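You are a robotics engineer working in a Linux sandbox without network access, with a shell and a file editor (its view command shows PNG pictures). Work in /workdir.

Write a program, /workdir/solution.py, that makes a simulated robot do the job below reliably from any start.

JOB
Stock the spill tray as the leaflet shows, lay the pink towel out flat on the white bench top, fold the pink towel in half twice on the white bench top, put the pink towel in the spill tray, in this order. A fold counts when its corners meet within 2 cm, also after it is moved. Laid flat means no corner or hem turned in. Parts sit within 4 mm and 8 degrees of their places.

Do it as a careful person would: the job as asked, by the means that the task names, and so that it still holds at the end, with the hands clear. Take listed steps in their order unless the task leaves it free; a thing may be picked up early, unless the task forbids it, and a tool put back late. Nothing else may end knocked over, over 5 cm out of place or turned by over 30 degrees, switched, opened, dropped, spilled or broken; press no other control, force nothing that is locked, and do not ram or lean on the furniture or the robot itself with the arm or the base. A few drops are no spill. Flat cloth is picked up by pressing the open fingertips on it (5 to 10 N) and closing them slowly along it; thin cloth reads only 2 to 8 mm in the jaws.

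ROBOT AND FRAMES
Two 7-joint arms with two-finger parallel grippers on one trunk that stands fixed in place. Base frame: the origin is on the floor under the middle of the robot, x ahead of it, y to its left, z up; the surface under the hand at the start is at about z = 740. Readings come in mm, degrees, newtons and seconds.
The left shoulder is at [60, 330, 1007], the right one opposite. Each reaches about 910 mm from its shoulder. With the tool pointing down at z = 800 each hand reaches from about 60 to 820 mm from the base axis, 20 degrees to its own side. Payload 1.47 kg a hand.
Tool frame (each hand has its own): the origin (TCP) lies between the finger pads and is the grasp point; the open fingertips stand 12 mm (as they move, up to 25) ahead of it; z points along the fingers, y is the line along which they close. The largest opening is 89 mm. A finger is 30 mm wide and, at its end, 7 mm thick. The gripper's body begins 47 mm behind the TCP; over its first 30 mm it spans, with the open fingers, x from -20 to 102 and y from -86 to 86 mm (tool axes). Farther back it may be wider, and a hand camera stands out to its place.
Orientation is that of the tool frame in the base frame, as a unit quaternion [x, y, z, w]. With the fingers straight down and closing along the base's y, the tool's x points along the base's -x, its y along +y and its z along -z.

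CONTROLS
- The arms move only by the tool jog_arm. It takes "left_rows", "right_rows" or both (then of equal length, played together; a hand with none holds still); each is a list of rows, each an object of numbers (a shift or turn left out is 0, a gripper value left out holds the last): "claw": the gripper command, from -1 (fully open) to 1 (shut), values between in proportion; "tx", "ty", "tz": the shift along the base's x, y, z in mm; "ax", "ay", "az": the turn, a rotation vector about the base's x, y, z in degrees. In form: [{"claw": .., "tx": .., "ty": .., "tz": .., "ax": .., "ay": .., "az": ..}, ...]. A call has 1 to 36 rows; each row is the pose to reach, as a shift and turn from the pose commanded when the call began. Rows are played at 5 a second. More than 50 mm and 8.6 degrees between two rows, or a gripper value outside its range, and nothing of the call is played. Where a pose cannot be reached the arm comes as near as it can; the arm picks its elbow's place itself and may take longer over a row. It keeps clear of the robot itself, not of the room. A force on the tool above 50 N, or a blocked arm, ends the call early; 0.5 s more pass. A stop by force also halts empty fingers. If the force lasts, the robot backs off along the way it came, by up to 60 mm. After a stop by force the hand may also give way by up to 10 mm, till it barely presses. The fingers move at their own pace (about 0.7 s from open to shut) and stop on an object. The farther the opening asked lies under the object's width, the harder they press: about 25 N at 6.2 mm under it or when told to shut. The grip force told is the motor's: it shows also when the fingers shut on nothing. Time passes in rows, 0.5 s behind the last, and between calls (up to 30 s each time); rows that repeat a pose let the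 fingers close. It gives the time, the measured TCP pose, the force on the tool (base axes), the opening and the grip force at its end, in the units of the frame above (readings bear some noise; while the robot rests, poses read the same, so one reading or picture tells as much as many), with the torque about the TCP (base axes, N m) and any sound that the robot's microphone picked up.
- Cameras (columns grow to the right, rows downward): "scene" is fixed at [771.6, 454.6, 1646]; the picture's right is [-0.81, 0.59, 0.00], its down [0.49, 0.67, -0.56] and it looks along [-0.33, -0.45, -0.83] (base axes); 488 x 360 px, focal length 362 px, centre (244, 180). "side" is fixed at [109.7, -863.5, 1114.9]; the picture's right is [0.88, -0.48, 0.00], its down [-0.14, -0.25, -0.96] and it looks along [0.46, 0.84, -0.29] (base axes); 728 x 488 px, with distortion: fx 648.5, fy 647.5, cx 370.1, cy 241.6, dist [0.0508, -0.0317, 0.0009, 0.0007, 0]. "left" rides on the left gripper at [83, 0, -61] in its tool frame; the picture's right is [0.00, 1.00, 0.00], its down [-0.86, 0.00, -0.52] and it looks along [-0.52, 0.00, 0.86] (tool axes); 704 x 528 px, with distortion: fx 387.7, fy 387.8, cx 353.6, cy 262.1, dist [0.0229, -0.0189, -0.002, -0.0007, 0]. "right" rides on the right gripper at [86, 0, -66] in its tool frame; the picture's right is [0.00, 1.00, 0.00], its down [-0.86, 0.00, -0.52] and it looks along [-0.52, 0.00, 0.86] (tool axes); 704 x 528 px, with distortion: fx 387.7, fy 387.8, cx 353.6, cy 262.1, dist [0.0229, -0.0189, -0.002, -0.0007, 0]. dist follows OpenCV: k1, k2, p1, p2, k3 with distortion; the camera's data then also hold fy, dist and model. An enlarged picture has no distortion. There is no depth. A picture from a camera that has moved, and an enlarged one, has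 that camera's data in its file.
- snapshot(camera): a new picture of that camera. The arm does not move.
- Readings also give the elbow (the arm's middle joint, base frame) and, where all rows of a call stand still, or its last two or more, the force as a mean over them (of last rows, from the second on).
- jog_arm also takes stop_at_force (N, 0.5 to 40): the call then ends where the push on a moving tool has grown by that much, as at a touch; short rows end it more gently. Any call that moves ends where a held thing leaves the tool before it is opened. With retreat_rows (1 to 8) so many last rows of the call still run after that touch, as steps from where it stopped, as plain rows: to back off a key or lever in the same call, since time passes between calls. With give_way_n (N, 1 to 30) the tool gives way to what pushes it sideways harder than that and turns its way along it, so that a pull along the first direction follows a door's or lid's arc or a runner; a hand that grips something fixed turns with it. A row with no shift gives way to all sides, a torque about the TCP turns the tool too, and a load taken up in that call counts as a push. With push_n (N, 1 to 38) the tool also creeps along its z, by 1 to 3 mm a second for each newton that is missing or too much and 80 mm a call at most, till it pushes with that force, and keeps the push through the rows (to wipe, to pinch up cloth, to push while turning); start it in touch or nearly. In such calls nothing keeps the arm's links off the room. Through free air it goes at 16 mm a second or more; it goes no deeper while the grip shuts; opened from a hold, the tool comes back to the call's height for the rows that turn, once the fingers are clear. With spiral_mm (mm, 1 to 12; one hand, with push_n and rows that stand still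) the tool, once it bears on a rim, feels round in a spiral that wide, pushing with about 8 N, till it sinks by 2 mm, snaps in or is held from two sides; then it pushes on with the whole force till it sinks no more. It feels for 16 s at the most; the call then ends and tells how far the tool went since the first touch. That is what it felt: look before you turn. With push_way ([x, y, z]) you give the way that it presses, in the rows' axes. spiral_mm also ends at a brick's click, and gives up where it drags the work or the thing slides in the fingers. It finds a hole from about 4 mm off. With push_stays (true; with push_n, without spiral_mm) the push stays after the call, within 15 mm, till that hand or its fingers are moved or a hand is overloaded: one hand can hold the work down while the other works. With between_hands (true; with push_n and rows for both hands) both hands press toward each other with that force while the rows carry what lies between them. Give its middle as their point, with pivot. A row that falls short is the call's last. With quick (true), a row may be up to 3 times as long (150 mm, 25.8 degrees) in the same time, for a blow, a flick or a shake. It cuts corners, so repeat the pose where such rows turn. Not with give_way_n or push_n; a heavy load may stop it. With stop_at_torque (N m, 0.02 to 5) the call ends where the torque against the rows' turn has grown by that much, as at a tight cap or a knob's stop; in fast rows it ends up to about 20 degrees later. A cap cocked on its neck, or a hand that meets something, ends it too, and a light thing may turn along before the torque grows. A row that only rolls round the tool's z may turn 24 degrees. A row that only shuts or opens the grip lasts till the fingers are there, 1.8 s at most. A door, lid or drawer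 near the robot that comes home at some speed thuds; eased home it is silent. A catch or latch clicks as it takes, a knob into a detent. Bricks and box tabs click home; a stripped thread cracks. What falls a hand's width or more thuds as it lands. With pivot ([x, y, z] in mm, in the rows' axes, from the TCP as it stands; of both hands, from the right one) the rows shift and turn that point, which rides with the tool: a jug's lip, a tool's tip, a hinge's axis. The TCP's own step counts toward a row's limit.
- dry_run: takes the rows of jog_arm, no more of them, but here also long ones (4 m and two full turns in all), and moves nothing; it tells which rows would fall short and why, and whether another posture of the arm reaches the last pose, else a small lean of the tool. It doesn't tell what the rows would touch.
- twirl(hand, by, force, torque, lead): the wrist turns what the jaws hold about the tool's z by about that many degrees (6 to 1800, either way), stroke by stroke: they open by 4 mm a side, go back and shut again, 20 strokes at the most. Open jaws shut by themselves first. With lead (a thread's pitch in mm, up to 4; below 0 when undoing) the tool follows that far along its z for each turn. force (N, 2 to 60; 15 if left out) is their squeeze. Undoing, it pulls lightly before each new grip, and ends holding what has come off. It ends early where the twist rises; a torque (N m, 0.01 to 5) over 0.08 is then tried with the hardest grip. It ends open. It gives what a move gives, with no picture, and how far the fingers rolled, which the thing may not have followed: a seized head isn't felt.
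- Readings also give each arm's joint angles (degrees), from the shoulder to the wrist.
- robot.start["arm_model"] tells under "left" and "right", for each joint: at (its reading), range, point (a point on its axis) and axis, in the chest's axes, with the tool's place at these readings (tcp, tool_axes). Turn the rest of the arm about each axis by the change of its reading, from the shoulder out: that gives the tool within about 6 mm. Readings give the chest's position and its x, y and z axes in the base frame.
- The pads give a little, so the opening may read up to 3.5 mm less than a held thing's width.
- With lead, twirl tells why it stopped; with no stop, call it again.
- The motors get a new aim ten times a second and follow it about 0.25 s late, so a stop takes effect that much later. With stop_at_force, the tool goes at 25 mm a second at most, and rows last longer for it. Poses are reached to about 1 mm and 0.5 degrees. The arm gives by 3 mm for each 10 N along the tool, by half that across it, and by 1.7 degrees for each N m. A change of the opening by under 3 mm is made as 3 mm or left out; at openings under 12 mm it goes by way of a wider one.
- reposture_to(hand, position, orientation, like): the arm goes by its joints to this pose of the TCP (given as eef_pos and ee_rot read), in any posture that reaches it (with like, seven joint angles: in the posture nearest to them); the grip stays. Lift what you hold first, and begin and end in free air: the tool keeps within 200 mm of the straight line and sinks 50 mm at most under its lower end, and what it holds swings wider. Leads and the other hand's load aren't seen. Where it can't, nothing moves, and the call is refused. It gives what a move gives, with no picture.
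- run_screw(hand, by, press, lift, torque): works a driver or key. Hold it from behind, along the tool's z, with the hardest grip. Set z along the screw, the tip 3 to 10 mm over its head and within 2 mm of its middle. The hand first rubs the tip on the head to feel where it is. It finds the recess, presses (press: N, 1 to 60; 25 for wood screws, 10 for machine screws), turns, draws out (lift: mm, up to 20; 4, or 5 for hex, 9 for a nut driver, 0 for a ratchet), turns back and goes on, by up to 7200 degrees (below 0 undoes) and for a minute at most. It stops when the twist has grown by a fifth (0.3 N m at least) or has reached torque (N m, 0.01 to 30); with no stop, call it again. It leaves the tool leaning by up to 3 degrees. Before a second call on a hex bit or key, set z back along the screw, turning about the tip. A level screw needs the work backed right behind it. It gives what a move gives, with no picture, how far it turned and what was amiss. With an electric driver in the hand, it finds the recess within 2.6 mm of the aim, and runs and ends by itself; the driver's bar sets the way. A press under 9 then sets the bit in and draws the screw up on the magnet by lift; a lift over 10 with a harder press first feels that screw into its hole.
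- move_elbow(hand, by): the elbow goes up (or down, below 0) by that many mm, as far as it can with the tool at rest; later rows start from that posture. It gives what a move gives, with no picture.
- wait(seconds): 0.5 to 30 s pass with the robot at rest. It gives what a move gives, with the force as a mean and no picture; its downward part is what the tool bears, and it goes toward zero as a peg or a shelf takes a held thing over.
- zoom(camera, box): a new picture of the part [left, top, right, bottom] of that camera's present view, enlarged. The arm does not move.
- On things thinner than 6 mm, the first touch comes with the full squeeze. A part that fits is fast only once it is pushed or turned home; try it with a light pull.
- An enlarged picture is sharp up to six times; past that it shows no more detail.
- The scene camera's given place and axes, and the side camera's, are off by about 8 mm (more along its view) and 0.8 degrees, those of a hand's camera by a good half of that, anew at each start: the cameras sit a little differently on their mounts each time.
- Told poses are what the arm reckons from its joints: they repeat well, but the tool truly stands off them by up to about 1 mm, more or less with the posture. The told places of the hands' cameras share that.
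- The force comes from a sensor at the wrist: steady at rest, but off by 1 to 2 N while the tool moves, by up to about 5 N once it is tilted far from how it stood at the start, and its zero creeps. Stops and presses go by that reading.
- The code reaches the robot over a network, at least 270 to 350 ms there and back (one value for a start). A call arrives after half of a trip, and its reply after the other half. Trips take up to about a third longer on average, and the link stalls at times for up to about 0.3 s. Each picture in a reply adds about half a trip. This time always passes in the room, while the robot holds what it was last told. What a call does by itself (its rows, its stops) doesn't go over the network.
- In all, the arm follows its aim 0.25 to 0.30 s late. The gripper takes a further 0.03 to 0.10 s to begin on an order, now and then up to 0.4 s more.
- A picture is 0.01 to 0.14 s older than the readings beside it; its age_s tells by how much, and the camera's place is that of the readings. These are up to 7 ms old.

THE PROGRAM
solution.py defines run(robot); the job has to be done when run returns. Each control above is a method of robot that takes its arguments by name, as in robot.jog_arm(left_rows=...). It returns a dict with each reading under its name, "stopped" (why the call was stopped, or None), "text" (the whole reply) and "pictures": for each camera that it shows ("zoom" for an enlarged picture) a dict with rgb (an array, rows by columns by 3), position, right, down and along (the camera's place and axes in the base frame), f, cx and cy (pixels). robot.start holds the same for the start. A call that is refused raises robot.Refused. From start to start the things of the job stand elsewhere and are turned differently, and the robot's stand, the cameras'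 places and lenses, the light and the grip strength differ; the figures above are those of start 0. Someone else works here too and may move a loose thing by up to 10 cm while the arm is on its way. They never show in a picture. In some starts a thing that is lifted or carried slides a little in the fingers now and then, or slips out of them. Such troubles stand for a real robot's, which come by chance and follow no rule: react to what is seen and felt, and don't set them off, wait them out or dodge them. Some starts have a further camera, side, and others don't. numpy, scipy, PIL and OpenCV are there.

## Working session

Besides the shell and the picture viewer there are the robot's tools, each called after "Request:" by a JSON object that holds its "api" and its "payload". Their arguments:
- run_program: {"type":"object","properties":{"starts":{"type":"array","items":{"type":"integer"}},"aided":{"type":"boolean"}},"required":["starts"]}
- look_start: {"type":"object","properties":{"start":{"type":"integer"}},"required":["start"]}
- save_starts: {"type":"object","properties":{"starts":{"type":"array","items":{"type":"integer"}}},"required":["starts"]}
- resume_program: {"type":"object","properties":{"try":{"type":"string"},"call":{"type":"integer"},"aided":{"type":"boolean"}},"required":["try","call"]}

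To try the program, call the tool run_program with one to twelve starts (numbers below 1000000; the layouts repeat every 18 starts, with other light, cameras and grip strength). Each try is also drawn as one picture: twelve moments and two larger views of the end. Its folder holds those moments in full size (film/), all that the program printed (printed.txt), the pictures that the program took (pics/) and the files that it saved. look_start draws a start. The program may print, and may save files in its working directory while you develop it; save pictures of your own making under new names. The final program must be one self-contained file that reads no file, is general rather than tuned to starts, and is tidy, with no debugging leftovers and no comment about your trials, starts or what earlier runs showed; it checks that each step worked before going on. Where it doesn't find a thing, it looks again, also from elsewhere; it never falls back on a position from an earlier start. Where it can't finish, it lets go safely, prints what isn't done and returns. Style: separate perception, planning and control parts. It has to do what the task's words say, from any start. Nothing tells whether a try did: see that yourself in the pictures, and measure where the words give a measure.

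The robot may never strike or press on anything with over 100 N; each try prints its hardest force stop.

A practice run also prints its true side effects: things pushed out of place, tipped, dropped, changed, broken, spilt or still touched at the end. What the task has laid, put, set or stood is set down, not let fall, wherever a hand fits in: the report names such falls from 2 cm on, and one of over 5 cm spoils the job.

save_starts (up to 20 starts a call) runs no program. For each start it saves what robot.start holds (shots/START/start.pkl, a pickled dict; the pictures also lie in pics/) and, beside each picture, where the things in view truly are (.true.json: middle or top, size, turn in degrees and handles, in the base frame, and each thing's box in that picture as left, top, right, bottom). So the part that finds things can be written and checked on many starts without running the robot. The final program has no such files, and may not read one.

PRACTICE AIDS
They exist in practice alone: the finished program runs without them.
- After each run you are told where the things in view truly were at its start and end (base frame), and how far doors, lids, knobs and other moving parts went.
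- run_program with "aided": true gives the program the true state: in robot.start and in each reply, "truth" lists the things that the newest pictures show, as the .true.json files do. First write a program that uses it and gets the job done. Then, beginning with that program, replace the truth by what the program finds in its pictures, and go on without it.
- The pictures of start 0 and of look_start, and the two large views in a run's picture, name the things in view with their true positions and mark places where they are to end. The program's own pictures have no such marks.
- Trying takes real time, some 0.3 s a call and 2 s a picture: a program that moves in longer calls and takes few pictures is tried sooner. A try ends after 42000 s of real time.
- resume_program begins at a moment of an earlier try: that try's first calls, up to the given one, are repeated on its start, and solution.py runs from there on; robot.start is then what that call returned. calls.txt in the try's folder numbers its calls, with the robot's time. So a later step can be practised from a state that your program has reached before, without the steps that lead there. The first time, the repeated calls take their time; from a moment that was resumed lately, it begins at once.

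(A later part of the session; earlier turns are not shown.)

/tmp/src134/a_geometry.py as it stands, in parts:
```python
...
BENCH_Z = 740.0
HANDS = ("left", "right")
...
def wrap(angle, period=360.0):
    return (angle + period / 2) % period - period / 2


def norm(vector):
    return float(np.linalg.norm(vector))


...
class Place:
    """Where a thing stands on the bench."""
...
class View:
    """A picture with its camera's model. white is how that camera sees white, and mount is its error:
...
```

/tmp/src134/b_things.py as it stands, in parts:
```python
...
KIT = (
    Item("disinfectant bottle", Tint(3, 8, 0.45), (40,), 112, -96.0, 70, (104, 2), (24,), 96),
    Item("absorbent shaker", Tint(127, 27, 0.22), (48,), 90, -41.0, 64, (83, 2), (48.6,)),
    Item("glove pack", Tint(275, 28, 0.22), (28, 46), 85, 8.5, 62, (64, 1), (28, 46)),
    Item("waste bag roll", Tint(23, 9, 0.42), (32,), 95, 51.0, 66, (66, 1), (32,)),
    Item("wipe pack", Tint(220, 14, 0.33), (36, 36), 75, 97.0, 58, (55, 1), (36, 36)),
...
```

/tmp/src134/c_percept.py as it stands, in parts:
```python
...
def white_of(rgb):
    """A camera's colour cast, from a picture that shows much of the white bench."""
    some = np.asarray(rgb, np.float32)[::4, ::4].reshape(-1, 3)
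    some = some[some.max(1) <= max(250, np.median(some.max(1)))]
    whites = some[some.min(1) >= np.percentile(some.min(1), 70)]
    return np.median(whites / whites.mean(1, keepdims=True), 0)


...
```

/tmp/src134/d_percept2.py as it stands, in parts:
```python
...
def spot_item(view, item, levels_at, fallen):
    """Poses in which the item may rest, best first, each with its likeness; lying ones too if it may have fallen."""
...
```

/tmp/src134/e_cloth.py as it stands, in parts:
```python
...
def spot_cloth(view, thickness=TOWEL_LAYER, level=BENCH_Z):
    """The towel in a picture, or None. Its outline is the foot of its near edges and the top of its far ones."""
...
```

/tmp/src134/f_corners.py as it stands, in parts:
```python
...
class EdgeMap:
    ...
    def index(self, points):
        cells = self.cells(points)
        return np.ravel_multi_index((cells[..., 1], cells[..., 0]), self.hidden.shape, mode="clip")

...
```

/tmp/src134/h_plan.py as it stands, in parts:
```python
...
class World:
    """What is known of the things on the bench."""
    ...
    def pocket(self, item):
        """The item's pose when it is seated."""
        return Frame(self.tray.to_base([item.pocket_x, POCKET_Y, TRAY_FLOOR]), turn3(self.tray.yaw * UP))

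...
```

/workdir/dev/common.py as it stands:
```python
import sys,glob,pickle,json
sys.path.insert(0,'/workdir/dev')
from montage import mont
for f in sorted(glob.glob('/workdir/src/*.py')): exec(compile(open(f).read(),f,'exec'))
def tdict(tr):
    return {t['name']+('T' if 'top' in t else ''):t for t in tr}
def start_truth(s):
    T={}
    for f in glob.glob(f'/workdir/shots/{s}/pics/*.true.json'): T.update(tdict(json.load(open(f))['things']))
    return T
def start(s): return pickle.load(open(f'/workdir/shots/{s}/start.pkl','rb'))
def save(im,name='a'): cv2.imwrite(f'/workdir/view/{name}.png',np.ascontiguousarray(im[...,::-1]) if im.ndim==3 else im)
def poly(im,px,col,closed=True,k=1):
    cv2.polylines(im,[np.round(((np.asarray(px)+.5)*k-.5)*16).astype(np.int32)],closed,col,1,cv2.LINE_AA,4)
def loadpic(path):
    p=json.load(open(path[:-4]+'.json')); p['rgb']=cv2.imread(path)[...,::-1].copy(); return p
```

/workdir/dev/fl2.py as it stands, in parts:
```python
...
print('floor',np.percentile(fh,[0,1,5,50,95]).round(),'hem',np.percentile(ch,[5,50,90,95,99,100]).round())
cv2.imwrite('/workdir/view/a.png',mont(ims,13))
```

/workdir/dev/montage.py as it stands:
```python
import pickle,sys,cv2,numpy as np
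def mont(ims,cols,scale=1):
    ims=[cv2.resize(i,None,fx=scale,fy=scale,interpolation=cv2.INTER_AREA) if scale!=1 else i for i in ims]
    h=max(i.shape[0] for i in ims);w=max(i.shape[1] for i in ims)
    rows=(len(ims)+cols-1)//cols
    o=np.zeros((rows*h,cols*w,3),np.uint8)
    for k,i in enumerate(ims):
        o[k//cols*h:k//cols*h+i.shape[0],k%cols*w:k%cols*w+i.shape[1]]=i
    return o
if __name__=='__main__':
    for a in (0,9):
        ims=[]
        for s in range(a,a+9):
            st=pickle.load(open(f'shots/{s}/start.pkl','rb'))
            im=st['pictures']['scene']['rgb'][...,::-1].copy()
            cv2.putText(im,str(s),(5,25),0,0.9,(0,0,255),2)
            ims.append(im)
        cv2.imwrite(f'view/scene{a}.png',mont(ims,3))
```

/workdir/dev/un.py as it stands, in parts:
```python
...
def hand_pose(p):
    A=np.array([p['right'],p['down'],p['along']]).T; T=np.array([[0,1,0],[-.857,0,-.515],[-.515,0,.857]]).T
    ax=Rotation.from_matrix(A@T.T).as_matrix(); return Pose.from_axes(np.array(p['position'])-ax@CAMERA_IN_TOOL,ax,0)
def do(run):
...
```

Request:
{"api": "run_program", "payload": {"starts": [120,121,122,123,124,125,127,130,134,136]}}

```text
start 120: the program ran to its end; ended at 2499 s after 1058 calls; force stops 0; side effects: none; picture: runs/134_start120/film.png
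truly, at the start (base frame, mm): spill tray middle [457.0, -449.0, 756.0], turned -4.0 degrees; disinfectant bottle middle [473.0, 359.0, 796.0], turned -40.0 degrees; absorbent shaker middle [567.0, 18.0, 785.0], turned -109.0 degrees; glove pack middle [610.0, 305.0, 782.0], turned 158.0 degrees; waste bag roll middle [338.0, 252.0, 787.0], turned -167.0 degrees; wipe pack middle [596.0, 129.0, 777.0], turned 128.0 degrees; pink towel middle [391.0, 61.0, 760.0], its own corners [[408.0, 86.0, 743.0], [495.0, -24.0, 743.0], [322.0, -46.0, 743.0], [365.0, 104.0, 793.0]], 33% lying open; white bench top top [578.0, -80.0, 740.0], turned -90.0 degrees; spill tray top [455.0, -484.0, 744.0], turned -4.0 degrees; leaflet middle [754.0, -288.0, 873.0], turned -99.0 degrees
truly, at the end (base frame, mm): spill tray middle [458.0, -449.0, 756.0], turned -4.0 degrees; disinfectant bottle middle [369.0, -343.0, 800.0], turned -75.0 degrees; absorbent shaker middle [423.0, -348.0, 789.0], turned -158.0 degrees; glove pack middle [473.0, -352.0, 786.0], turned 175.0 degrees; waste bag roll middle [514.0, -355.0, 791.0], turned 113.0 degrees; wipe pack middle [561.0, -358.0, 781.0], turned 85.0 degrees; pink towel middle [467.0, -473.0, 757.0], its own corners [[382.0, -533.0, 752.0], [368.0, -531.0, 757.0], [381.0, -536.0, 768.0], [384.0, -532.0, 747.0]], 26% lying open; white bench top top [578.0, -80.0, 740.0], turned -90.0 degrees; spill tray top [455.0, -484.0, 744.0], turned -4.0 degrees
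On the bench: 3 corners seen, within 23.2 mm.
On the bench: 4 corners seen, within 19.0 mm.
On the bench: 4 corners seen, within 17.0 mm.
In the tray: 4 corners seen, within 20.0 mm.
In the tray: 4 corners seen, within 15.0 mm.
Done: the tray is stocked, and the folded towel lies in it.

start 121: the program ran to its end; ended at 3206 s after 1311 calls; force stops 0; side effects: none; picture: runs/134_start121/film.png
truly, at the start (base frame, mm): spill tray middle [446.0, -359.0, 756.0], turned -130.0 degrees; disinfectant bottle middle [592.0, 127.0, 796.0], turned 109.0 degrees; absorbent shaker middle [351.0, 292.0, 785.0], turned -172.0 degrees; glove pack middle [300.0, 142.0, 782.0], turned -68.0 degrees; waste bag roll middle [553.0, -38.0, 787.0], turned -175.0 degrees; wipe pack middle [468.0, 178.0, 777.0], turned -111.0 degrees; pink towel middle [449.0, 3.0, 758.0], its own corners [[464.0, 27.0, 743.0], [524.0, -104.0, 743.0], [376.0, -128.0, 744.0], [425.0, 167.0, 743.0]], 39% lying open; white bench top top [578.0, -130.0, 740.0], turned -90.0 degrees; spill tray top [419.0, -337.0, 744.0], turned -130.0 degrees; leaflet middle [758.0, -350.0, 873.0], turned -90.0 degrees
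truly, at the end (base frame, mm): spill tray middle [446.0, -359.0, 756.0], turned -130.0 degrees; disinfectant bottle middle [584.0, -350.0, 800.0], turned -52.0 degrees; absorbent shaker middle [547.0, -393.0, 789.0], turned -12.0 degrees; glove pack middle [516.0, -430.0, 786.0], turned 50.0 degrees; waste bag roll middle [488.0, -463.0, 791.0], turned 69.0 degrees; wipe pack middle [459.0, -497.0, 781.0], turned 49.0 degrees; pink towel middle [425.0, -343.0, 756.0], its own corners [[440.0, -229.0, 757.0], [442.0, -227.0, 751.0], [428.0, -236.0, 747.0], [430.0, -236.0, 766.0]], 27% lying open; white bench top top [578.0, -130.0, 740.0], turned -90.0 degrees; spill tray top [419.0, -337.0, 744.0], turned -130.0 degrees
On the bench: 4 corners seen, within 16.0 mm.
In the tray: 4 corners seen, within 25.1 mm.
On the bench: 4 corners seen, within 19.4 mm.
On the bench: 4 corners seen, within 11.2 mm.
In the tray: 4 corners seen, within 19.1 mm.
In the tray: 4 corners seen, within 15.5 mm.
Done: the tray is stocked, and the folded towel lies in it.

start 122: the program ran to its end; ended at 2174 s after 977 calls; force stops 0; side effects: none; picture: runs/134_start122/film.png
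truly, at the start (base frame, mm): spill tray middle [505.0, -258.0, 756.0], turned -137.0 degrees; disinfectant bottle middle [738.0, 168.0, 796.0], turned 45.0 degrees; absorbent shaker middle [656.0, 280.0, 785.0], turned -133.0 degrees; glove pack middle [563.0, 265.0, 782.0], turned -66.0 degrees; waste bag roll middle [554.0, 115.0, 787.0], turned 132.0 degrees; wipe pack middle [584.0, -6.0, 777.0], turned 27.0 degrees; pink towel middle [417.0, 122.0, 761.0], its own corners [[442.0, 144.0, 743.0], [466.0, 2.0, 743.0], [324.0, 16.0, 743.0], [449.0, 182.0, 783.0]], 32% lying open; white bench top top [628.0, 20.0, 740.0], turned -90.0 degrees; spill tray top [482.0, -233.0, 744.0], turned -137.0 degrees
truly, at the end (base frame, mm): spill tray middle [505.0, -258.0, 756.0], turned -137.0 degrees; disinfectant bottle middle [643.0, -265.0, 800.0], turned -80.0 degrees; absorbent shaker middle [603.0, -303.0, 789.0], turned 45.0 degrees; glove pack middle [565.0, -337.0, 786.0], turned 43.0 degrees; waste bag roll middle [536.0, -364.0, 791.0], turned -55.0 degrees; wipe pack middle [500.0, -397.0, 781.0], turned -137.0 degrees; pink towel middle [484.0, -241.0, 757.0], its own corners [[516.0, -132.0, 757.0], [524.0, -133.0, 752.0], [512.0, -137.0, 747.0], [508.0, -138.0, 767.0]], 26% lying open; white bench top top [628.0, 20.0, 740.0], turned -90.0 degrees; spill tray top [482.0, -233.0, 744.0], turned -137.0 degrees
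On the bench: 4 corners seen, within 21.0 mm.
On the bench: 3 corners seen, within 21.0 mm.
On the bench: 3 corners seen, within 13.9 mm.
In the tray: 3 corners seen, within 16.5 mm.
On the bench: 3 corners seen, within 10.0 mm.
In the tray: 4 corners seen, within 17.5 mm.
Done: the tray is stocked, and the folded towel lies in it.

start 123: the program ran to its end; ended at 1699 s after 769 calls; force stops 0; side effects: none; picture: runs/134_start123/film.png
truly, at the start (base frame, mm): spill tray middle [538.0, -334.0, 756.0], turned -130.0 degrees; disinfectant bottle middle [740.0, 359.0, 796.0], turned 106.0 degrees; absorbent shaker middle [540.0, 405.0, 785.0], turned -6.0 degrees; glove pack middle [709.0, 100.0, 782.0], turned 134.0 degrees; waste bag roll middle [598.0, 318.0, 787.0], turned 146.0 degrees; wipe pack middle [408.0, 303.0, 777.0], turned -12.0 degrees; pink towel middle [490.0, 32.0, 761.0], its own corners [[502.0, 70.0, 743.0], [590.0, -48.0, 743.0], [444.0, -83.0, 743.0], [509.0, 66.0, 805.0]], 28% lying open; white bench top top [678.0, -30.0, 740.0], turned -90.0 degrees; spill tray top [511.0, -312.0, 744.0], turned -130.0 degrees
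truly, at the end (base frame, mm): spill tray middle [538.0, -334.0, 756.0], turned -130.0 degrees; disinfectant bottle middle [675.0, -323.0, 800.0], turned -120.0 degrees; absorbent shaker middle [640.0, -365.0, 789.0], turned 169.0 degrees; glove pack middle [608.0, -404.0, 786.0], turned -130.0 degrees; waste bag roll middle [581.0, -435.0, 791.0], turned -40.0 degrees; wipe pack middle [551.0, -472.0, 781.0], turned 140.0 degrees; pink towel middle [520.0, -317.0, 758.0], its own corners [[547.0, -207.0, 750.0], [546.0, -208.0, 760.0], [537.0, -209.0, 769.0], [541.0, -215.0, 747.0]], 26% lying open; white bench top top [678.0, -30.0, 740.0], turned -90.0 degrees; spill tray top [512.0, -312.0, 744.0], turned -130.0 degrees
On the bench: 4 corners seen, within 29.2 mm.
On the bench: 4 corners seen, within 18.1 mm.
In the tray: 4 corners seen, within 27.0 mm.
In the tray: 4 corners seen, within 22.0 mm.
In the tray: 4 corners seen, within 10.0 mm.
Done: the tray is stocked, and the folded towel lies in it.

start 124: the program ran to its end; ended at 1993 s after 861 calls; force stops 0; side effects: none; picture: runs/134_start124/film.png
truly, at the start (base frame, mm): spill tray middle [452.0, -265.0, 756.0], turned -165.0 degrees; disinfectant bottle middle [445.0, 347.0, 796.0], turned -126.0 degrees; absorbent shaker middle [334.0, 213.0, 785.0], turned -38.0 degrees; glove pack middle [512.0, 107.0, 782.0], turned -18.0 degrees; waste bag roll middle [591.0, 297.0, 787.0], turned 66.0 degrees; wipe pack middle [630.0, 408.0, 777.0], turned 57.0 degrees; pink towel middle [329.0, 55.0, 761.0], its own corners [[349.0, 77.0, 743.0], [401.0, -48.0, 743.0], [264.0, -56.0, 743.0], [294.0, 205.0, 786.0]], 34% lying open; white bench top top [578.0, -80.0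, 740.0], turned -90.0 degrees; spill tray top [443.0, -232.0, 744.0], turned -165.0 degrees; leaflet middle [768.0, -247.0, 873.0], turned -98.0 degrees; reagent jar cap middle [848.0, 530.0, 837.0], turned -75.0 degrees; reagent jar middle [848.0, 530.0, 791.0], turned -75.0 degrees
truly, at the end (base frame, mm): spill tray middle [452.0, -265.0, 756.0], turned -165.0 degrees; disinfectant bottle middle [570.0, -336.0, 800.0], turned 176.0 degrees; absorbent shaker middle [517.0, -350.0, 789.0], turned -97.0 degrees; glove pack middle [470.0, -363.0, 786.0], turned 15.0 degrees; waste bag roll middle [428.0, -374.0, 791.0], turned 23.0 degrees; wipe pack middle [385.0, -386.0, 781.0], turned 15.0 degrees; pink towel middle [446.0, -223.0, 756.0], its own corners [[366.0, -306.0, 750.0], [369.0, -308.0, 762.0], [378.0, -306.0, 768.0], [383.0, -312.0, 747.0]], 26% lying open; white bench top top [578.0, -80.0, 740.0], turned -90.0 degrees; spill tray top [443.0, -232.0, 744.0], turned -165.0 degrees
On the bench: 3 corners seen, within 18.8 mm.
On the bench: 4 corners seen, within 9.2 mm.
In the tray: 4 corners seen, within 24.0 mm.
In the tray: 3 corners seen, within 15.3 mm.
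On the bench: 4 corners seen, within 11.2 mm.
In the tray: 4 corners seen, within 18.0 mm.
Done: the tray is stocked, and the folded towel lies in it.

start 125: the program ran to its end; ended at 3656 s after 1587 calls; force stops 0; side effects: none; picture: runs/134_start125/film.png
truly, at the start (base frame, mm): spill tray middle [438.0, -263.0, 756.0], turned -85.0 degrees; disinfectant bottle middle [719.0, 172.0, 796.0], turned 117.0 degrees; absorbent shaker middle [451.0, 370.0, 785.0], turned 145.0 degrees; glove pack middle [488.0, 143.0, 782.0], turned -14.0 degrees; waste bag roll middle [466.0, 234.0, 787.0], turned -75.0 degrees; wipe pack middle [340.0, 345.0, 777.0], turned -148.0 degrees; pink towel middle [379.0, 37.0, 760.0], its own corners [[403.0, 72.0, 743.0], [453.0, -55.0, 743.0], [284.0, -71.0, 743.0], [380.0, 94.0, 794.0]], 30% lying open; white bench top top [578.0, -80.0, 740.0], turned -90.0 degrees; spill tray top [404.0, -267.0, 744.0], turned -85.0 degrees; leaflet middle [728.0, -194.0, 873.0], turned -97.0 degrees
truly, at the end (base frame, mm): spill tray middle [438.0, -263.0, 756.0], turned -85.0 degrees; disinfectant bottle middle [528.0, -159.0, 800.0], turned -28.0 degrees; absorbent shaker middle [532.0, -212.0, 789.0], turned -15.0 degrees; glove pack middle [537.0, -263.0, 786.0], turned -84.0 degrees; waste bag roll middle [541.0, -305.0, 791.0], turned 153.0 degrees; wipe pack middle [545.0, -352.0, 781.0], turned 96.0 degrees; pink towel middle [412.0, -271.0, 756.0], its own corners [[340.0, -179.0, 757.0], [342.0, -182.0, 752.0], [342.0, -190.0, 747.0], [343.0, -192.0, 765.0]], 26% lying open; white bench top top [578.0, -80.0, 740.0], turned -90.0 degrees; spill tray top [404.0, -266.0, 744.0], turned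 -85.0 degrees
On the bench: 4 corners seen, within 16.4 mm.
In the tray: 4 corners seen, within 25.7 mm.
In the tray: 4 corners seen, within 19.6 mm.
In the tray: 3 corners seen, within 16.0 mm.
On the bench: 4 corners seen, within 21.1 mm.
On the bench: 4 corners seen, within 36.1 mm.
On the bench: 4 corners seen, within 27.5 mm.
On the bench: 2 corners seen, within 11.4 mm.
In the tray: 4 corners seen, within 13.0 mm.
Done: the tray is stocked, and the folded towel lies in it.

start 127: the program ran to its end; ended at 930 s after 446 calls; force stops 0; side effects: none; picture: runs/134_start127/film.png
truly, at the start (base frame, mm): spill tray middle [484.0, -271.0, 756.0], turned 16.0 degrees; disinfectant bottle middle [358.0, 153.0, 796.0], turned -14.0 degrees; absorbent shaker middle [449.0, 480.0, 785.0], turned -115.0 degrees; glove pack middle [440.0, 267.0, 782.0], turned 145.0 degrees; waste bag roll middle [531.0, 184.0, 787.0], turned 37.0 degrees; wipe pack middle [663.0, 102.0, 777.0], turned -154.0 degrees; pink towel middle [420.0, -36.0, 759.0], its own corners [[440.0, -5.0, 743.0], [484.0, -128.0, 743.0], [335.0, -146.0, 743.0], [368.0, 123.0, 743.0]], 35% lying open; white bench top top [628.0, -80.0, 740.0], turned -90.0 degrees; spill tray top [494.0, -304.0, 744.0], turned 16.0 degrees; leaflet middle [862.0, -176.0, 873.0], turned -88.0 degrees
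truly, at the end (base frame, mm): spill tray middle [484.0, -271.0, 756.0], turned 16.0 degrees; disinfectant bottle middle [365.0, -202.0, 800.0], turned -88.0 degrees; absorbent shaker middle [419.0, -187.0, 789.0], turned -176.0 degrees; glove pack middle [464.0, -174.0, 786.0], turned 16.0 degrees; waste bag roll middle [505.0, -162.0, 791.0], turned -7.0 degrees; wipe pack middle [550.0, -151.0, 781.0], turned -164.0 degrees; pink towel middle [484.0, -301.0, 756.0], its own corners [[411.0, -385.0, 747.0], [416.0, -380.0, 772.0], [401.0, -381.0, 759.0], [397.0, -383.0, 752.0]], 26% lying open; white bench top top [628.0, -80.0, 740.0], turned -90.0 degrees; spill tray top [494.0, -304.0, 744.0], turned 16.0 degrees
On the bench: 4 corners seen, within 15.3 mm.
In the tray: 4 corners seen, within 22.1 mm.
In the tray: 4 corners seen, within 18.0 mm.
Done: the tray is stocked, and the folded towel lies in it.

start 130: the program ran to its end; ended at 1474 s after 684 calls; force stops 0; side effects: none; picture: runs/134_start130/film.png
truly, at the start (base frame, mm): spill tray middle [388.0, -199.0, 756.0], turned -179.0 degrees; disinfectant bottle middle [307.0, 213.0, 796.0], turned -99.0 degrees; absorbent shaker middle [555.0, 251.0, 785.0], turned 101.0 degrees; glove pack middle [404.0, 327.0, 782.0], turned 59.0 degrees; waste bag roll middle [578.0, 158.0, 787.0], turned -79.0 degrees; wipe pack middle [603.0, 422.0, 777.0], turned 69.0 degrees; pink towel middle [388.0, 94.0, 758.0], its own corners [[414.0, 114.0, 743.0], [454.0, -22.0, 743.0], [296.0, -16.0, 743.0], [369.0, 263.0, 743.0]], 38% lying open; white bench top top [578.0, -30.0, 740.0], turned -90.0 degrees; spill tray top [388.0, -164.0, 744.0], turned -179.0 degrees; leaflet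 middle [737.0, -85.0, 873.0], turned -92.0 degrees
truly, at the end (base frame, mm): spill tray middle [388.0, -199.0, 756.0], turned -179.0 degrees; disinfectant bottle middle [485.0, -295.0, 800.0], turned -169.0 degrees; absorbent shaker middle [430.0, -297.0, 789.0], turned 50.0 degrees; glove pack middle [382.0, -297.0, 786.0], turned 1.0 degrees; waste bag roll middle [338.0, -298.0, 791.0], turned -123.0 degrees; wipe pack middle [292.0, -299.0, 781.0], turned 1.0 degrees; pink towel middle [379.0, -158.0, 756.0], its own corners [[277.0, -212.0, 758.0], [277.0, -217.0, 752.0], [287.0, -222.0, 747.0], [290.0, -215.0, 765.0]], 26% lying open; white bench top top [578.0, -30.0, 740.0], turned -90.0 degrees; spill tray top [388.0, -164.0, 744.0], turned -179.0 degrees
On the bench: 4 corners seen, within 24.7 mm.
On the bench: 4 corners seen, within 14.1 mm.
In the tray: 4 corners seen, within 22.4 mm.
In the tray: 4 corners seen, within 14.9 mm.
Done: the tray is stocked, and the folded towel lies in it.

start 134: the program ran to its end; ended at 839 s after 394 calls; force stops 0; side effects: none; picture: runs/134_start134/film.png
truly, at the start (base frame, mm): spill tray middle [554.0, -505.0, 756.0], turned -27.0 degrees; disinfectant bottle middle [822.0, 118.0, 796.0], turned 69.0 degrees; absorbent shaker middle [655.0, 259.0, 785.0], turned 141.0 degrees; glove pack middle [398.0, 232.0, 782.0], turned 106.0 degrees; waste bag roll middle [607.0, 342.0, 787.0], turned 57.0 degrees; wipe pack middle [687.0, 168.0, 777.0], turned 147.0 degrees; pink towel middle [465.0, -22.0, 759.0], its own corners [[483.0, -9.0, 743.0], [546.0, -127.0, 743.0], [380.0, -135.0, 743.0], [472.0, 124.0, 743.0]], 36% lying open; white bench top top [678.0, -130.0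, 740.0], turned -90.0 degrees; spill tray top [538.0, -536.0, 744.0], turned -27.0 degrees; leaflet middle [870.0, -170.0, 873.0], turned -92.0 degrees
truly, at the end (base frame, mm): spill tray middle [554.0, -505.0, 756.0], turned -27.0 degrees; disinfectant bottle middle [513.0, -374.0, 800.0], turned 12.0 degrees; absorbent shaker middle [563.0, -399.0, 789.0], turned 83.0 degrees; glove pack middle [606.0, -421.0, 786.0], turned -27.0 degrees; waste bag roll middle [644.0, -441.0, 791.0], turned -32.0 degrees; wipe pack middle [686.0, -461.0, 781.0], turned 63.0 degrees; pink towel middle [552.0, -533.0, 756.0], its own corners [[440.0, -543.0, 751.0], [438.0, -546.0, 759.0], [443.0, -546.0, 767.0], [448.0, -552.0, 747.0]], 26% lying open; white bench top top [678.0, -130.0, 740.0], turned -90.0 degrees
On the bench: 4 corners seen, within 9.2 mm.
In the tray: 4 corners seen, within 13.6 mm.
Done: the tray is stocked, and the folded towel lies in it.

start 136: the program ran to its end; ended at 3281 s after 1482 calls; force stops 0; side effects: none; picture: runs/134_start136/film.png
truly, at the start (base frame, mm): spill tray middle [552.0, -402.0, 756.0], turned 26.0 degrees; disinfectant bottle middle [763.0, 202.0, 796.0], turned -31.0 degrees; absorbent shaker middle [660.0, 171.0, 785.0], turned 12.0 degrees; glove pack middle [433.0, 369.0, 782.0], turned -27.0 degrees; waste bag roll middle [824.0, 286.0, 787.0], turned -118.0 degrees; wipe pack middle [688.0, 39.0, 777.0], turned -21.0 degrees; pink towel middle [449.0, -66.0, 760.0], its own corners [[476.0, -41.0, 743.0], [507.0, -177.0, 743.0], [361.0, -170.0, 743.0], [433.0, -14.0, 794.0]], 32% lying open; white bench top top [678.0, -130.0, 740.0], turned -90.0 degrees; spill tray top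 [566.0, -433.0, 744.0], turned 26.0 degrees
truly, at the end (base frame, mm): spill tray middle [552.0, -402.0, 756.0], turned 26.0 degrees; disinfectant bottle middle [423.0, -356.0, 800.0], turned -65.0 degrees; absorbent shaker middle [473.0, -331.0, 789.0], turned 8.0 degrees; glove pack middle [517.0, -311.0, 786.0], turned -154.0 degrees; waste bag roll middle [555.0, -291.0, 791.0], turned -121.0 degrees; wipe pack middle [597.0, -272.0, 781.0], turned -65.0 degrees; pink towel middle [573.0, -429.0, 756.0], its own corners [[528.0, -527.0, 747.0], [529.0, -526.0, 768.0], [516.0, -529.0, 757.0], [512.0, -531.0, 748.0]], 27% lying open; white bench top top [678.0, -130.0, 740.0], turned -90.0 degrees; spill tray top [566.0, -433.0, 744.0], turned 26.0 degrees
On the bench: 4 corners seen, within 13.4 mm.
In the tray: 3 corners seen, within 22.0 mm.
On the bench: 4 corners seen, within 27.0 mm.
On the bench: 4 corners seen, within 11.3 mm.
In the tray: 4 corners seen, within 23.9 mm.
In the tray: 4 corners seen, within 25.1 mm.
On the bench: 4 corners seen, within 17.1 mm.
In the tray: 4 corners seen, within 22.7 mm.
In the tray: 4 corners seen, within 19.0 mm.
In the tray: 4 corners seen, within 18.1 mm.
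Done: the tray is stocked, and the folded towel lies in it.
```

```bash
cd /workdir; ls runs/134_start120 | head; cat > /tmp/chk.py <<'E'
exec(open('/workdir/dev/common.py').read())
D={120:((458,-449,-4),[(369,-343),(423,-348),(473,-352,175),(514,-355),(561,-358,85)],[[382,-533,752],[368,-531,757],[381,-536,768],[384,-532,747]]),
121:((446,-359,-130),[(584,-350),(547,-393),(516,-430,50),(488,-463),(459,-497,49)],[[440,-229,757],[442,-227,751],[428,-236,747],[430,-236,766]]),
122:((505,-258,-137),[(643,-265),(603,-303),(565,-337,43),(536,-364),(500,-397,-137)],[[516,-132,757],[524,-133,752],[512,-137,747],[508,-138,767]]),
123:((538,-334,-130),[(675,-323),(640,-365),(608,-404,-130),(581,-435),(551,-472,140)],[[547,-207,750],[546,-208,760],[537,-209,769],[541,-215,747]]),
124:((452,-265,-165),[(570,-336),(517,-350),(470,-363,15),(428,-374),(385,-386,15)],[[366,-306,750],[369,-308,762],[378,-306,768],[383,-312,747]]),
125:((438,-263,-85),[(528,-159),(532,-212),(537,-263,-84),(541,-305),(545,-352,96)],[[340,-179,757],[342,-182,752],[342,-190,747],[343,-192,765]]),
127:((484,-271,16),[(365,-202),(419,-187),(464,-174,16),(505,-162),(550,-151,-164)],[[411,-385,747],[416,-380,772],[401,-381,759],[397,-383,752]]),
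130:((388,-199,-179),[(485,-295),(430,-297),(382,-297,1),(338,-298),(292,-299,1)],[[277,-212,758],[277,-217,752],[287,-222,747],[290,-215,765]]),
134:((554,-505,-27),[(513,-374),(563,-399),(606,-421,-27),(644,-441),(686,-461,63)],[[440,-543,751],[438,-546,759],[443,-546,767],[448,-552,747]]),
136:((552,-402,26),[(423,-356),(473,-331),(517,-311,-154),(555,-291),(597,-272,-65)],[[528,-527,747],[529,-526,768],[516,-529,757],[512,-531,748]])}
for s,(t,it,c) in D.items():
    w=World(Place(np.array(t[:2],float),t[2])); c=np.array(c,float)
    print(s,'items',[round(norm(w.pocket(i).pos[:2]-p[:2]),1) for i,p in zip(KIT,it)],'turn',wrap(it[2][2]-t[2],180),wrap(it[4][2]-t[2],180),'gap %.1f'%pdist(c[:,:2]).max(),'3D %.1f'%pdist(c).max(),'from mean 3D %.1f'%np.linalg.norm(c-c.mean(0),axis=1).max())
print(KIT)
E
python3 /tmp/chk.py
```

```text
calls.txt
film
film.png
pics
printed.txt
solution.py
120 items [1.0, 1.0, 0.8, 1.9, 0.8] turn -1.0 89.0 gap 16.0 3D 21.6 from mean 3D 12.6
121 items [1.5, 2.2, 1.2, 1.8, 0.4] turn 0.0 -1.0 gap 16.6 3D 21.2 from mean 3D 12.5
122 items [0.8, 1.2, 1.5, 1.4, 1.5] turn 0.0 0.0 gap 16.8 3D 22.5 from mean 3D 13.6
123 items [0.8, 0.9, 0.2, 1.4, 0.4] turn 0.0 -90.0 gap 10.2 3D 23.2 from mean 3D 13.8
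124 items [0.7, 0.5, 1.0, 0.7, 1.4] turn 0.0 0.0 gap 18.0 3D 22.4 from mean 3D 13.9
125 items [0.3, 1.7, 0.2, 0.5, 1.0] turn 1.0 1.0 gap 13.3 3D 18.1 from mean 3D 11.6
127 items [0.9, 1.7, 1.0, 0.9, 1.4] turn 0.0 0.0 gap 19.2 3D 27.7 from mean 3D 17.6
130 items [1.1, 0.7, 1.0, 0.8, 0.8] turn 0.0 0.0 gap 14.1 3D 19.5 from mean 3D 12.0
134 items [0.4, 0.9, 0.3, 0.6, 0.9] turn 0.0 -90.0 gap 12.0 3D 21.5 from mean 3D 11.9
136 items [0.6, 1.1, 1.4, 0.4, 1.4] turn 0.0 89.0 gap 17.7 3D 26.7 from mean 3D 15.3
(Item(name='disinfectant bottle', tint=Tint(hue=3, spread=8, least_saturation=0.45), size=(40,), height=112, pocket_x=-96.0, grip_height=70, mark=(104, 2), tinted_size=(24,), tinted_from=96), Item(name='absorbent shaker', tint=Tint(hue=127, spread=27, least_saturation=0.22), size=(48,), height=90, pocket_x=-41.0, grip_height=64, mark=(83, 2), tinted_size=(48.6,), tinted_from=0.0), Item(name='glove pack', tint=Tint(hue=275, spread=28, least_saturation=0.22), size=(28, 46), height=85, pocket_x=8.5, grip_height=62, mark=(64, 1), tinted_size=(28, 46), tinted_from=0.0), Item(name='waste bag roll', tint=Tint(hue=23, spread=9, least_saturation=0.42), size=(32,), height=95, pocket_x=51.0, grip_height=66, mark=(66, 1), tinted_size=(32,), tinted_from=0.0), Item(name='wipe pack', tint=Tint(hue=220, spread=14, least_saturation=0.33), size=(36, 36), height=75, pocket_x=97.0, grip_height=58, mark=(55, 1), tinted_size=(36, 36), tinted_from=0.0))
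```

View /workdir/runs/134_start134/film.png

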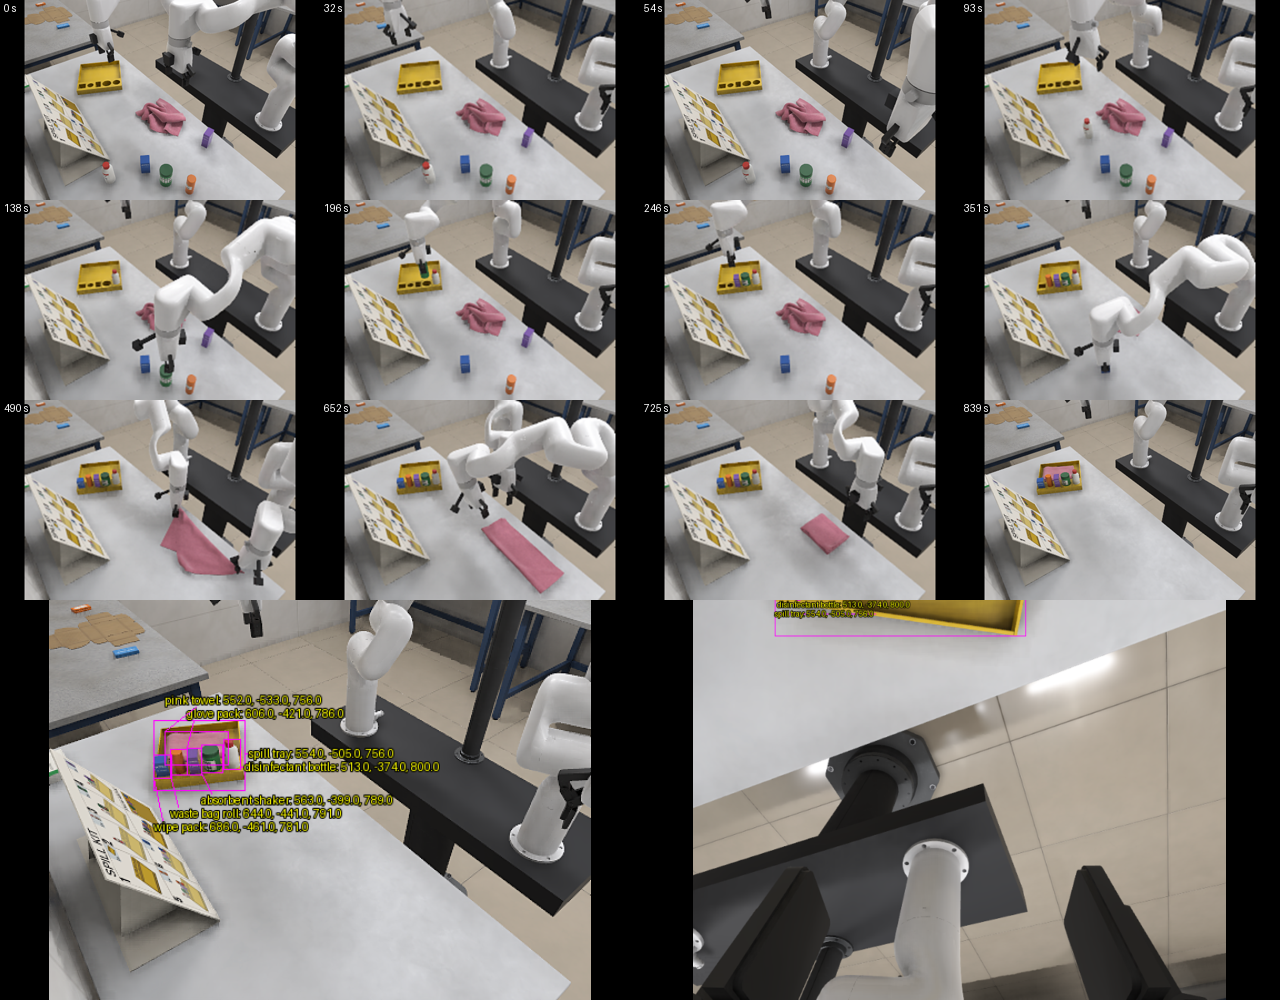

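```bash
cd /workdir && sed -n 1,6p runs/134_start134/calls.txt | cut -c1-260; for s in 120 121 122 123 124 125 127 130 134 136; do echo "== $s"; sed -E 's/[-0-9.]+/#/g' runs/134_start$s/calls.txt | cut -c1-150 | sort | uniq -c | sort -rn | awk '$1<400' | grep -iv "snapshot\|zoom" | head -8; done; cmp solution.py runs/134_start134/solution.py && echo same
```

```text
1 1.3 s jog_arm
2 5.1 s reposture_to
3 6.8 s jog_arm
4 10.7 s reposture_to
5 11.1 s snapshot
6 14.2 s reposture_to
== 120
    125 # # s reposture_to
== 121
    137 # # s reposture_to
== 122
    108 # # s reposture_to
== 123
     84 # # s reposture_to
== 124
    102 # # s reposture_to
== 125
    185 # # s reposture_to
== 127
    276 # # s jog_arm
     48 # # s reposture_to
== 130
     78 # # s reposture_to
== 134
    253 # # s jog_arm
     42 # # s reposture_to
== 136
    160 # # s reposture_to
same
```

```bash
cd /workdir && export OMP_NUM_THREADS=1 OPENBLAS_NUM_THREADS=1; cat > dev/flatv.py <<'E'
src=open('/workdir/dev/un.py').read(); exec(src[:src.index('def do(')])
ims=[]
for run in sorted(glob.glob('/workdir/runs/%s_*'%sys.argv[1])):
    fs=sorted(glob.glob(run+'/pics/*_left.png'),key=lambda f:int(os.path.basename(f).split('_')[0]))[1:]; wh=white_of(loadpic(fs[0])['rgb'])
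    for f in fs[::-1]:
        p=loadpic(f)
        if p['position'][2]<1120: continue
        c=spot_cloth(View(p,wh,np.zeros(6),hand_pose(p),89.))
        if c and c.is_whole and c.cover>.93:
            im=cv2.resize(cv2.imread(f),(440,330)); cv2.putText(im,'%s #%s cover %.2f'%(run[-3:],os.path.basename(f).split('_')[0],c.cover),(5,18),0,.6,(255,0,0),2); ims.append(im); break
    else: print('none',run)
cv2.imwrite('/workdir/view/a.png',mont(ims,4))
E
python3 dev/flatv.py
```

```text
Traceback (most recent call last):
  File "/workdir/dev/flatv.py", line 3, in <module>
    for run in sorted(glob.glob('/workdir/runs/%s_*'%sys.argv[1])):
                                                     ~~~~~~~~^^^
IndexError: list index out of range
```

View /workdir/view/a.png

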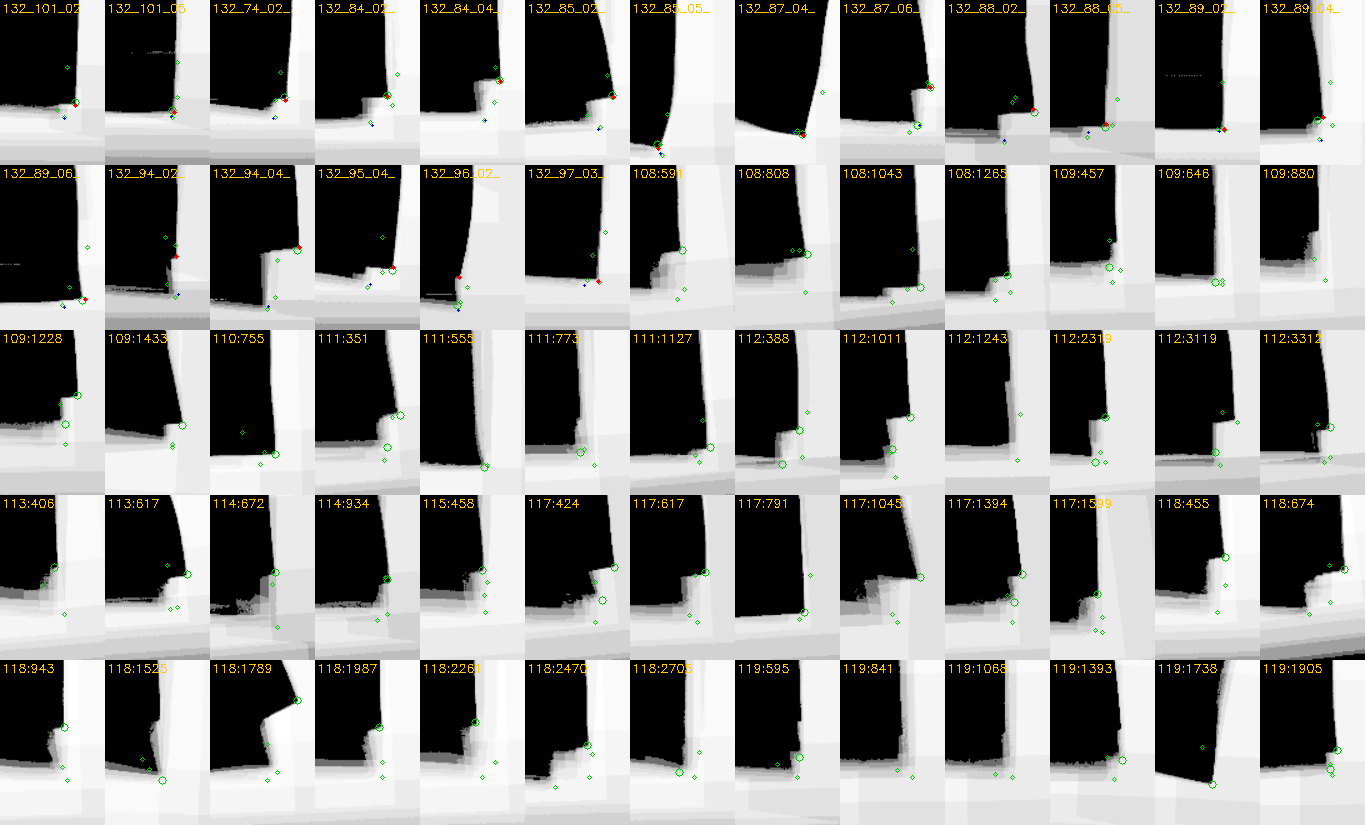

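```bash
cd /workdir && export OMP_NUM_THREADS=1 OPENBLAS_NUM_THREADS=1; python3 dev/flatv.py 134
```

```text
(no output)
```

View /workdir/view/a.png

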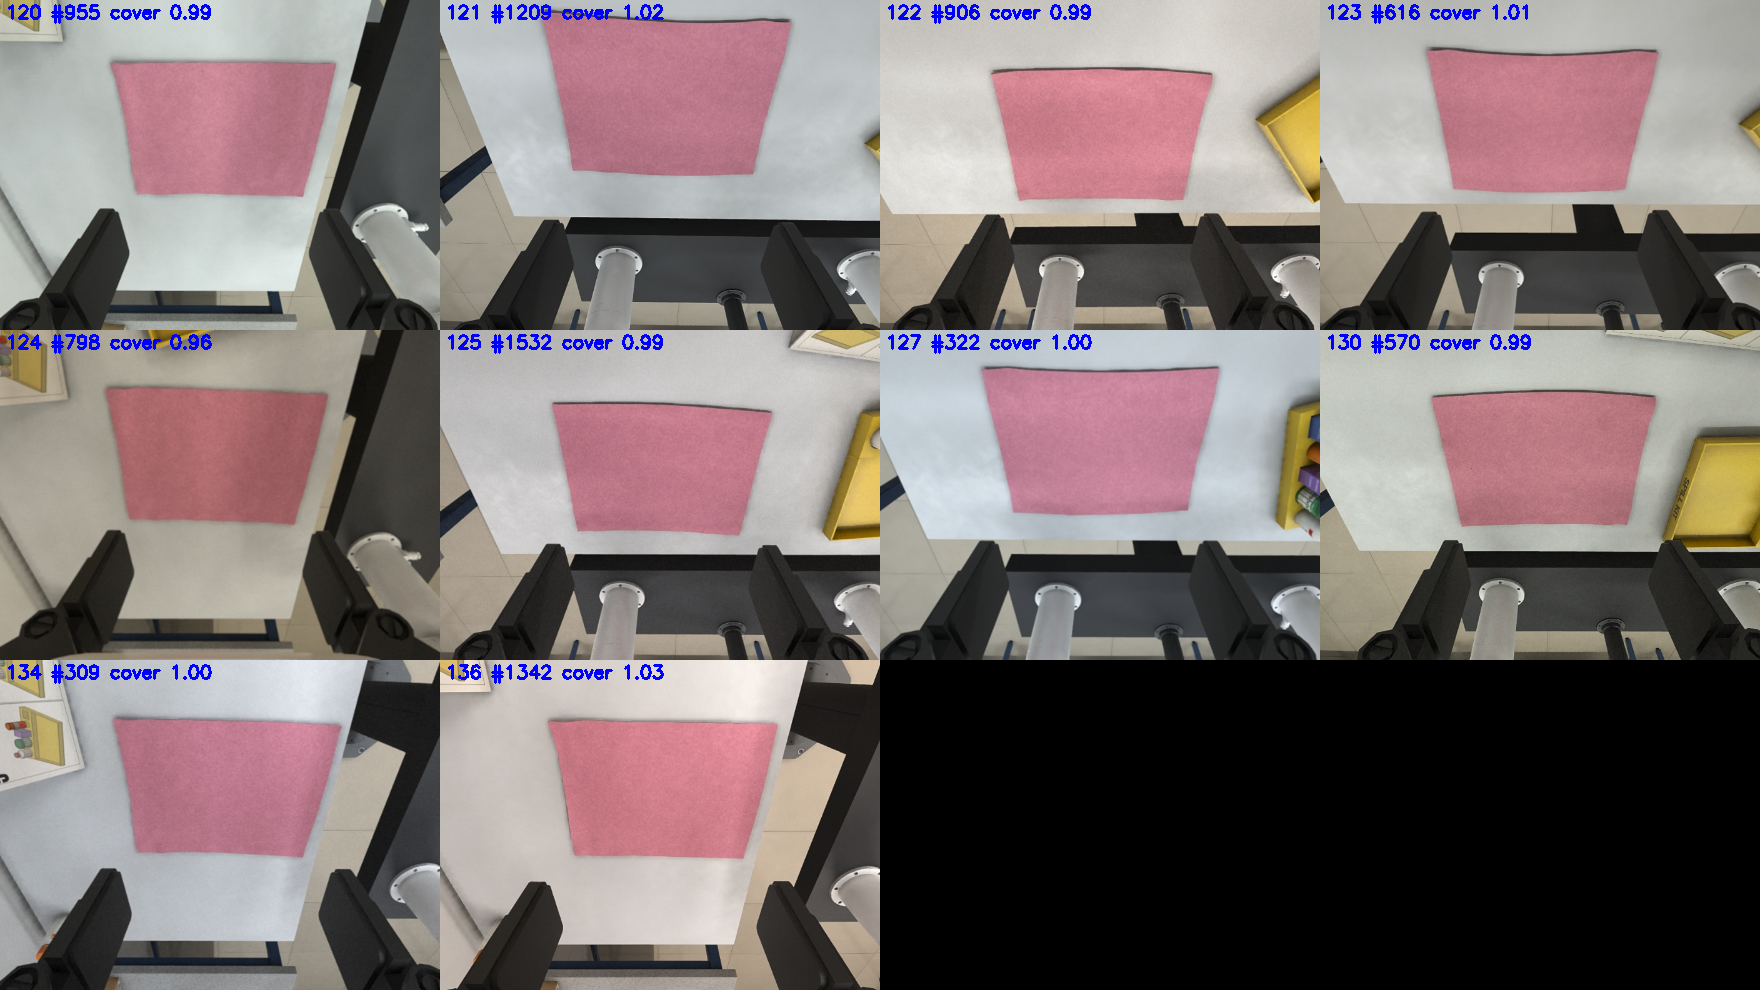

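```bash
cd /workdir && export OMP_NUM_THREADS=1 OPENBLAS_NUM_THREADS=1; cat > dev/fallen.py <<'E'
src=open('/workdir/dev/un.py').read(); exec(src[:src.index('def do(')])
for run in sorted(glob.glob('/workdir/runs/134_*'))[int(sys.argv[1])::2]:
    num=lambda f:int(os.path.basename(f).split('_')[0])
    fs=sorted(glob.glob(run+'/pics/*_left.png')+glob.glob(run+'/pics/*_right.png'),key=num)[2:]; cam=lambda f:f.split('_')[-1][:-4]
    wh={c:white_of(loadpic(next(f for f in fs if cam(f)==c))['rgb']) for c in HANDS}; end=min(map(num,glob.glob(run+'/pics/*zoom.png')))-60; out=[]
    for f in fs:
        if num(f)>end: break
        p=loadpic(f); v=View(p,wh[cam(f)],np.zeros(6),hand_pose(p),89.)
        if p['position'][2]<1000: continue
        for it in KIT:
            for s,fr in spot_item(v,it,lambda xy:[BENCH_Z] if xy[0]<850 else [],True)[:1]:
                if s>.75 and not fr.is_upright: out.append((num(f),cam(f),it.name,round(s,2)))
    print(run[-3:],'scene looks',[num(f) for f in sorted(glob.glob(run+'/pics/*scene.png'),key=num)],out,flush=True)
E
(timeout 550 python3 dev/fallen.py 0 & timeout 550 python3 dev/fallen.py 1; wait)
```

```text
121 scene looks [0, 7, 36] [(12, 'right', 'disinfectant bottle', 0.82)]
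120 scene looks [0, 7, 39] [(12, 'right', 'glove pack', 0.84), (26, 'left', 'waste bag roll', 0.81), (32, 'left', 'waste bag roll', 0.77)]
122 scene looks [0, 6, 35] [(25, 'left', 'waste bag roll', 0.82)]
123 scene looks [0, 7, 36] [(14, 'right', 'glove pack', 0.76)]
124 scene looks [0, 7, 36] [(9, 'right', 'wipe pack', 0.76)]
125 scene looks [0, 7, 36] [(29, 'left', 'waste bag roll', 0.79), (135, 'right', 'glove pack', 0.79)]
127 scene looks [0, 7, 36] [(12, 'right', 'absorbent shaker', 0.78)]
130 scene looks [0, 7, 36] []
134 scene looks [0, 7, 36] [(26, 'left', 'waste bag roll', 0.84)]
136 scene looks [0, 5, 34] []
```

```bash
cd /workdir && sed -n 1,30p solution.py; echo ...; grep -n "#" solution.py | grep -v "=====" | cut -c1-170; grep -n "open(\|truth\|pickle\|imwrite\|print(" solution.py
```

```text
"""Stock the spill tray, spread the pink towel, fold it twice and put it in the tray.

Parts: geometry, perception, planning, control, and the job that ties them together.
Units are mm, degrees and newtons, in the robot's base frame.
"""
import itertools
from dataclasses import dataclass, field, replace

import cv2
import numpy as np
from scipy import ndimage
from scipy.optimize import least_squares
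from scipy.spatial import ConvexHull, cKDTree
from scipy.spatial.distance import pdist
from scipy.spatial.transform import Rotation

# ======================================================================================
# Geometry
# ======================================================================================

BENCH_Z = 740.0
HANDS = ("left", "right")
SIDE = {"left": 1.0, "right": -1.0}
OTHER = {"left": "right", "right": "left"}
FINGERS_DOWN = np.diag([-1.0, 1.0, -1.0])
UP = np.array([0.0, 0.0, 1.0])


class Trouble(Exception):
    """A step could not be done."""
...
18:# Geometry
238:# The things of the job
285:# In the order of the leaflet's steps.
381:# Perception: colours and edges
504:# Perception: the tray, and the cameras' mounts
613:# Perception: the leaflet, the bench's edge and the items
858:# Perception: the towel
862:# Size and allowed misfit of the towel when flat, folded once and folded twice.
1008:# Perception: the corners of the folded towel
1009:#
1010:# The hem of each layer shows as two thin edges, one over the other. A corner is a spot where, in close views
1011:# from all sides at once, such edges come in along two legs and end.
1146:        # By view, candidate, leg, lower or upper edge, and step along the leg.
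1214:# Planning: what is where, reach and clearance
1389:# Planning: moving the items
1562:# Planning: room for handling the towel
1661:# Planning: spreading the towel
1664:# The first takes all that lies at a tip; the second takes only the top layer of a folded towel.
1841:# Planning: looking closely at corners
1844:# Corners are looked at from these sides, counted from their diagonal, and this steeply.
1872:# Planning: folding the towel and putting it in the tray
1913:# The first fold: the towel, hung by a long side, is laid out half way, and that side is brought back over it.
1914:# The steps give the hands' distance behind the edge that lies on the bench, and their height.
1918:# The upper layer will lie inside the second fold, where it gains in length.
1965:# The second fold: both hands take the strip's right end, draw the strip back till they both reach its left end,
1966:# and turn the one over onto the other. They take it so far from its loose side, and lean apart to give the wrists room.
1974:# So much cloth is gathered in the jaws, and unfolds as it is let go.
2002:# The right hand gathers the folded towel's open end into a pleat, which keeps its four corners together. The hanging
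2003:# fold is let down at one end of the well, and the fingers lean outward, so that the pleat springs open before it lands.
2040:# Planning: evening the corners
2044:# Stroked with the fingertips, the layers follow by these shares of the stroke, from the lowest one up.
2072:# Control
2226:# The job: getting about and looking round
2377:# The job: stocking the tray
2606:# The job: the towel
3015:# The job as a whole
1140:        self.footprint = Footprint(maps, spot, outwards)
1152:    def on_footprint(self, points):
1162:        order = np.argsort(-total - 0.5 * self.on_footprint(points))
1192:                "footprint": self.on_footprint(self.points),
2880:        print(f"{'On the bench' if level == BENCH_Z else 'In the tray'}: {count} corners seen, within {gap:.1f} mm.")
3037:        print("Done: the tray is stocked, and the folded towel lies in it.")
3040:        print(f"Stopped: {trouble}. Not done: {'; '.join(undone + folder.steps_left())}.")
```

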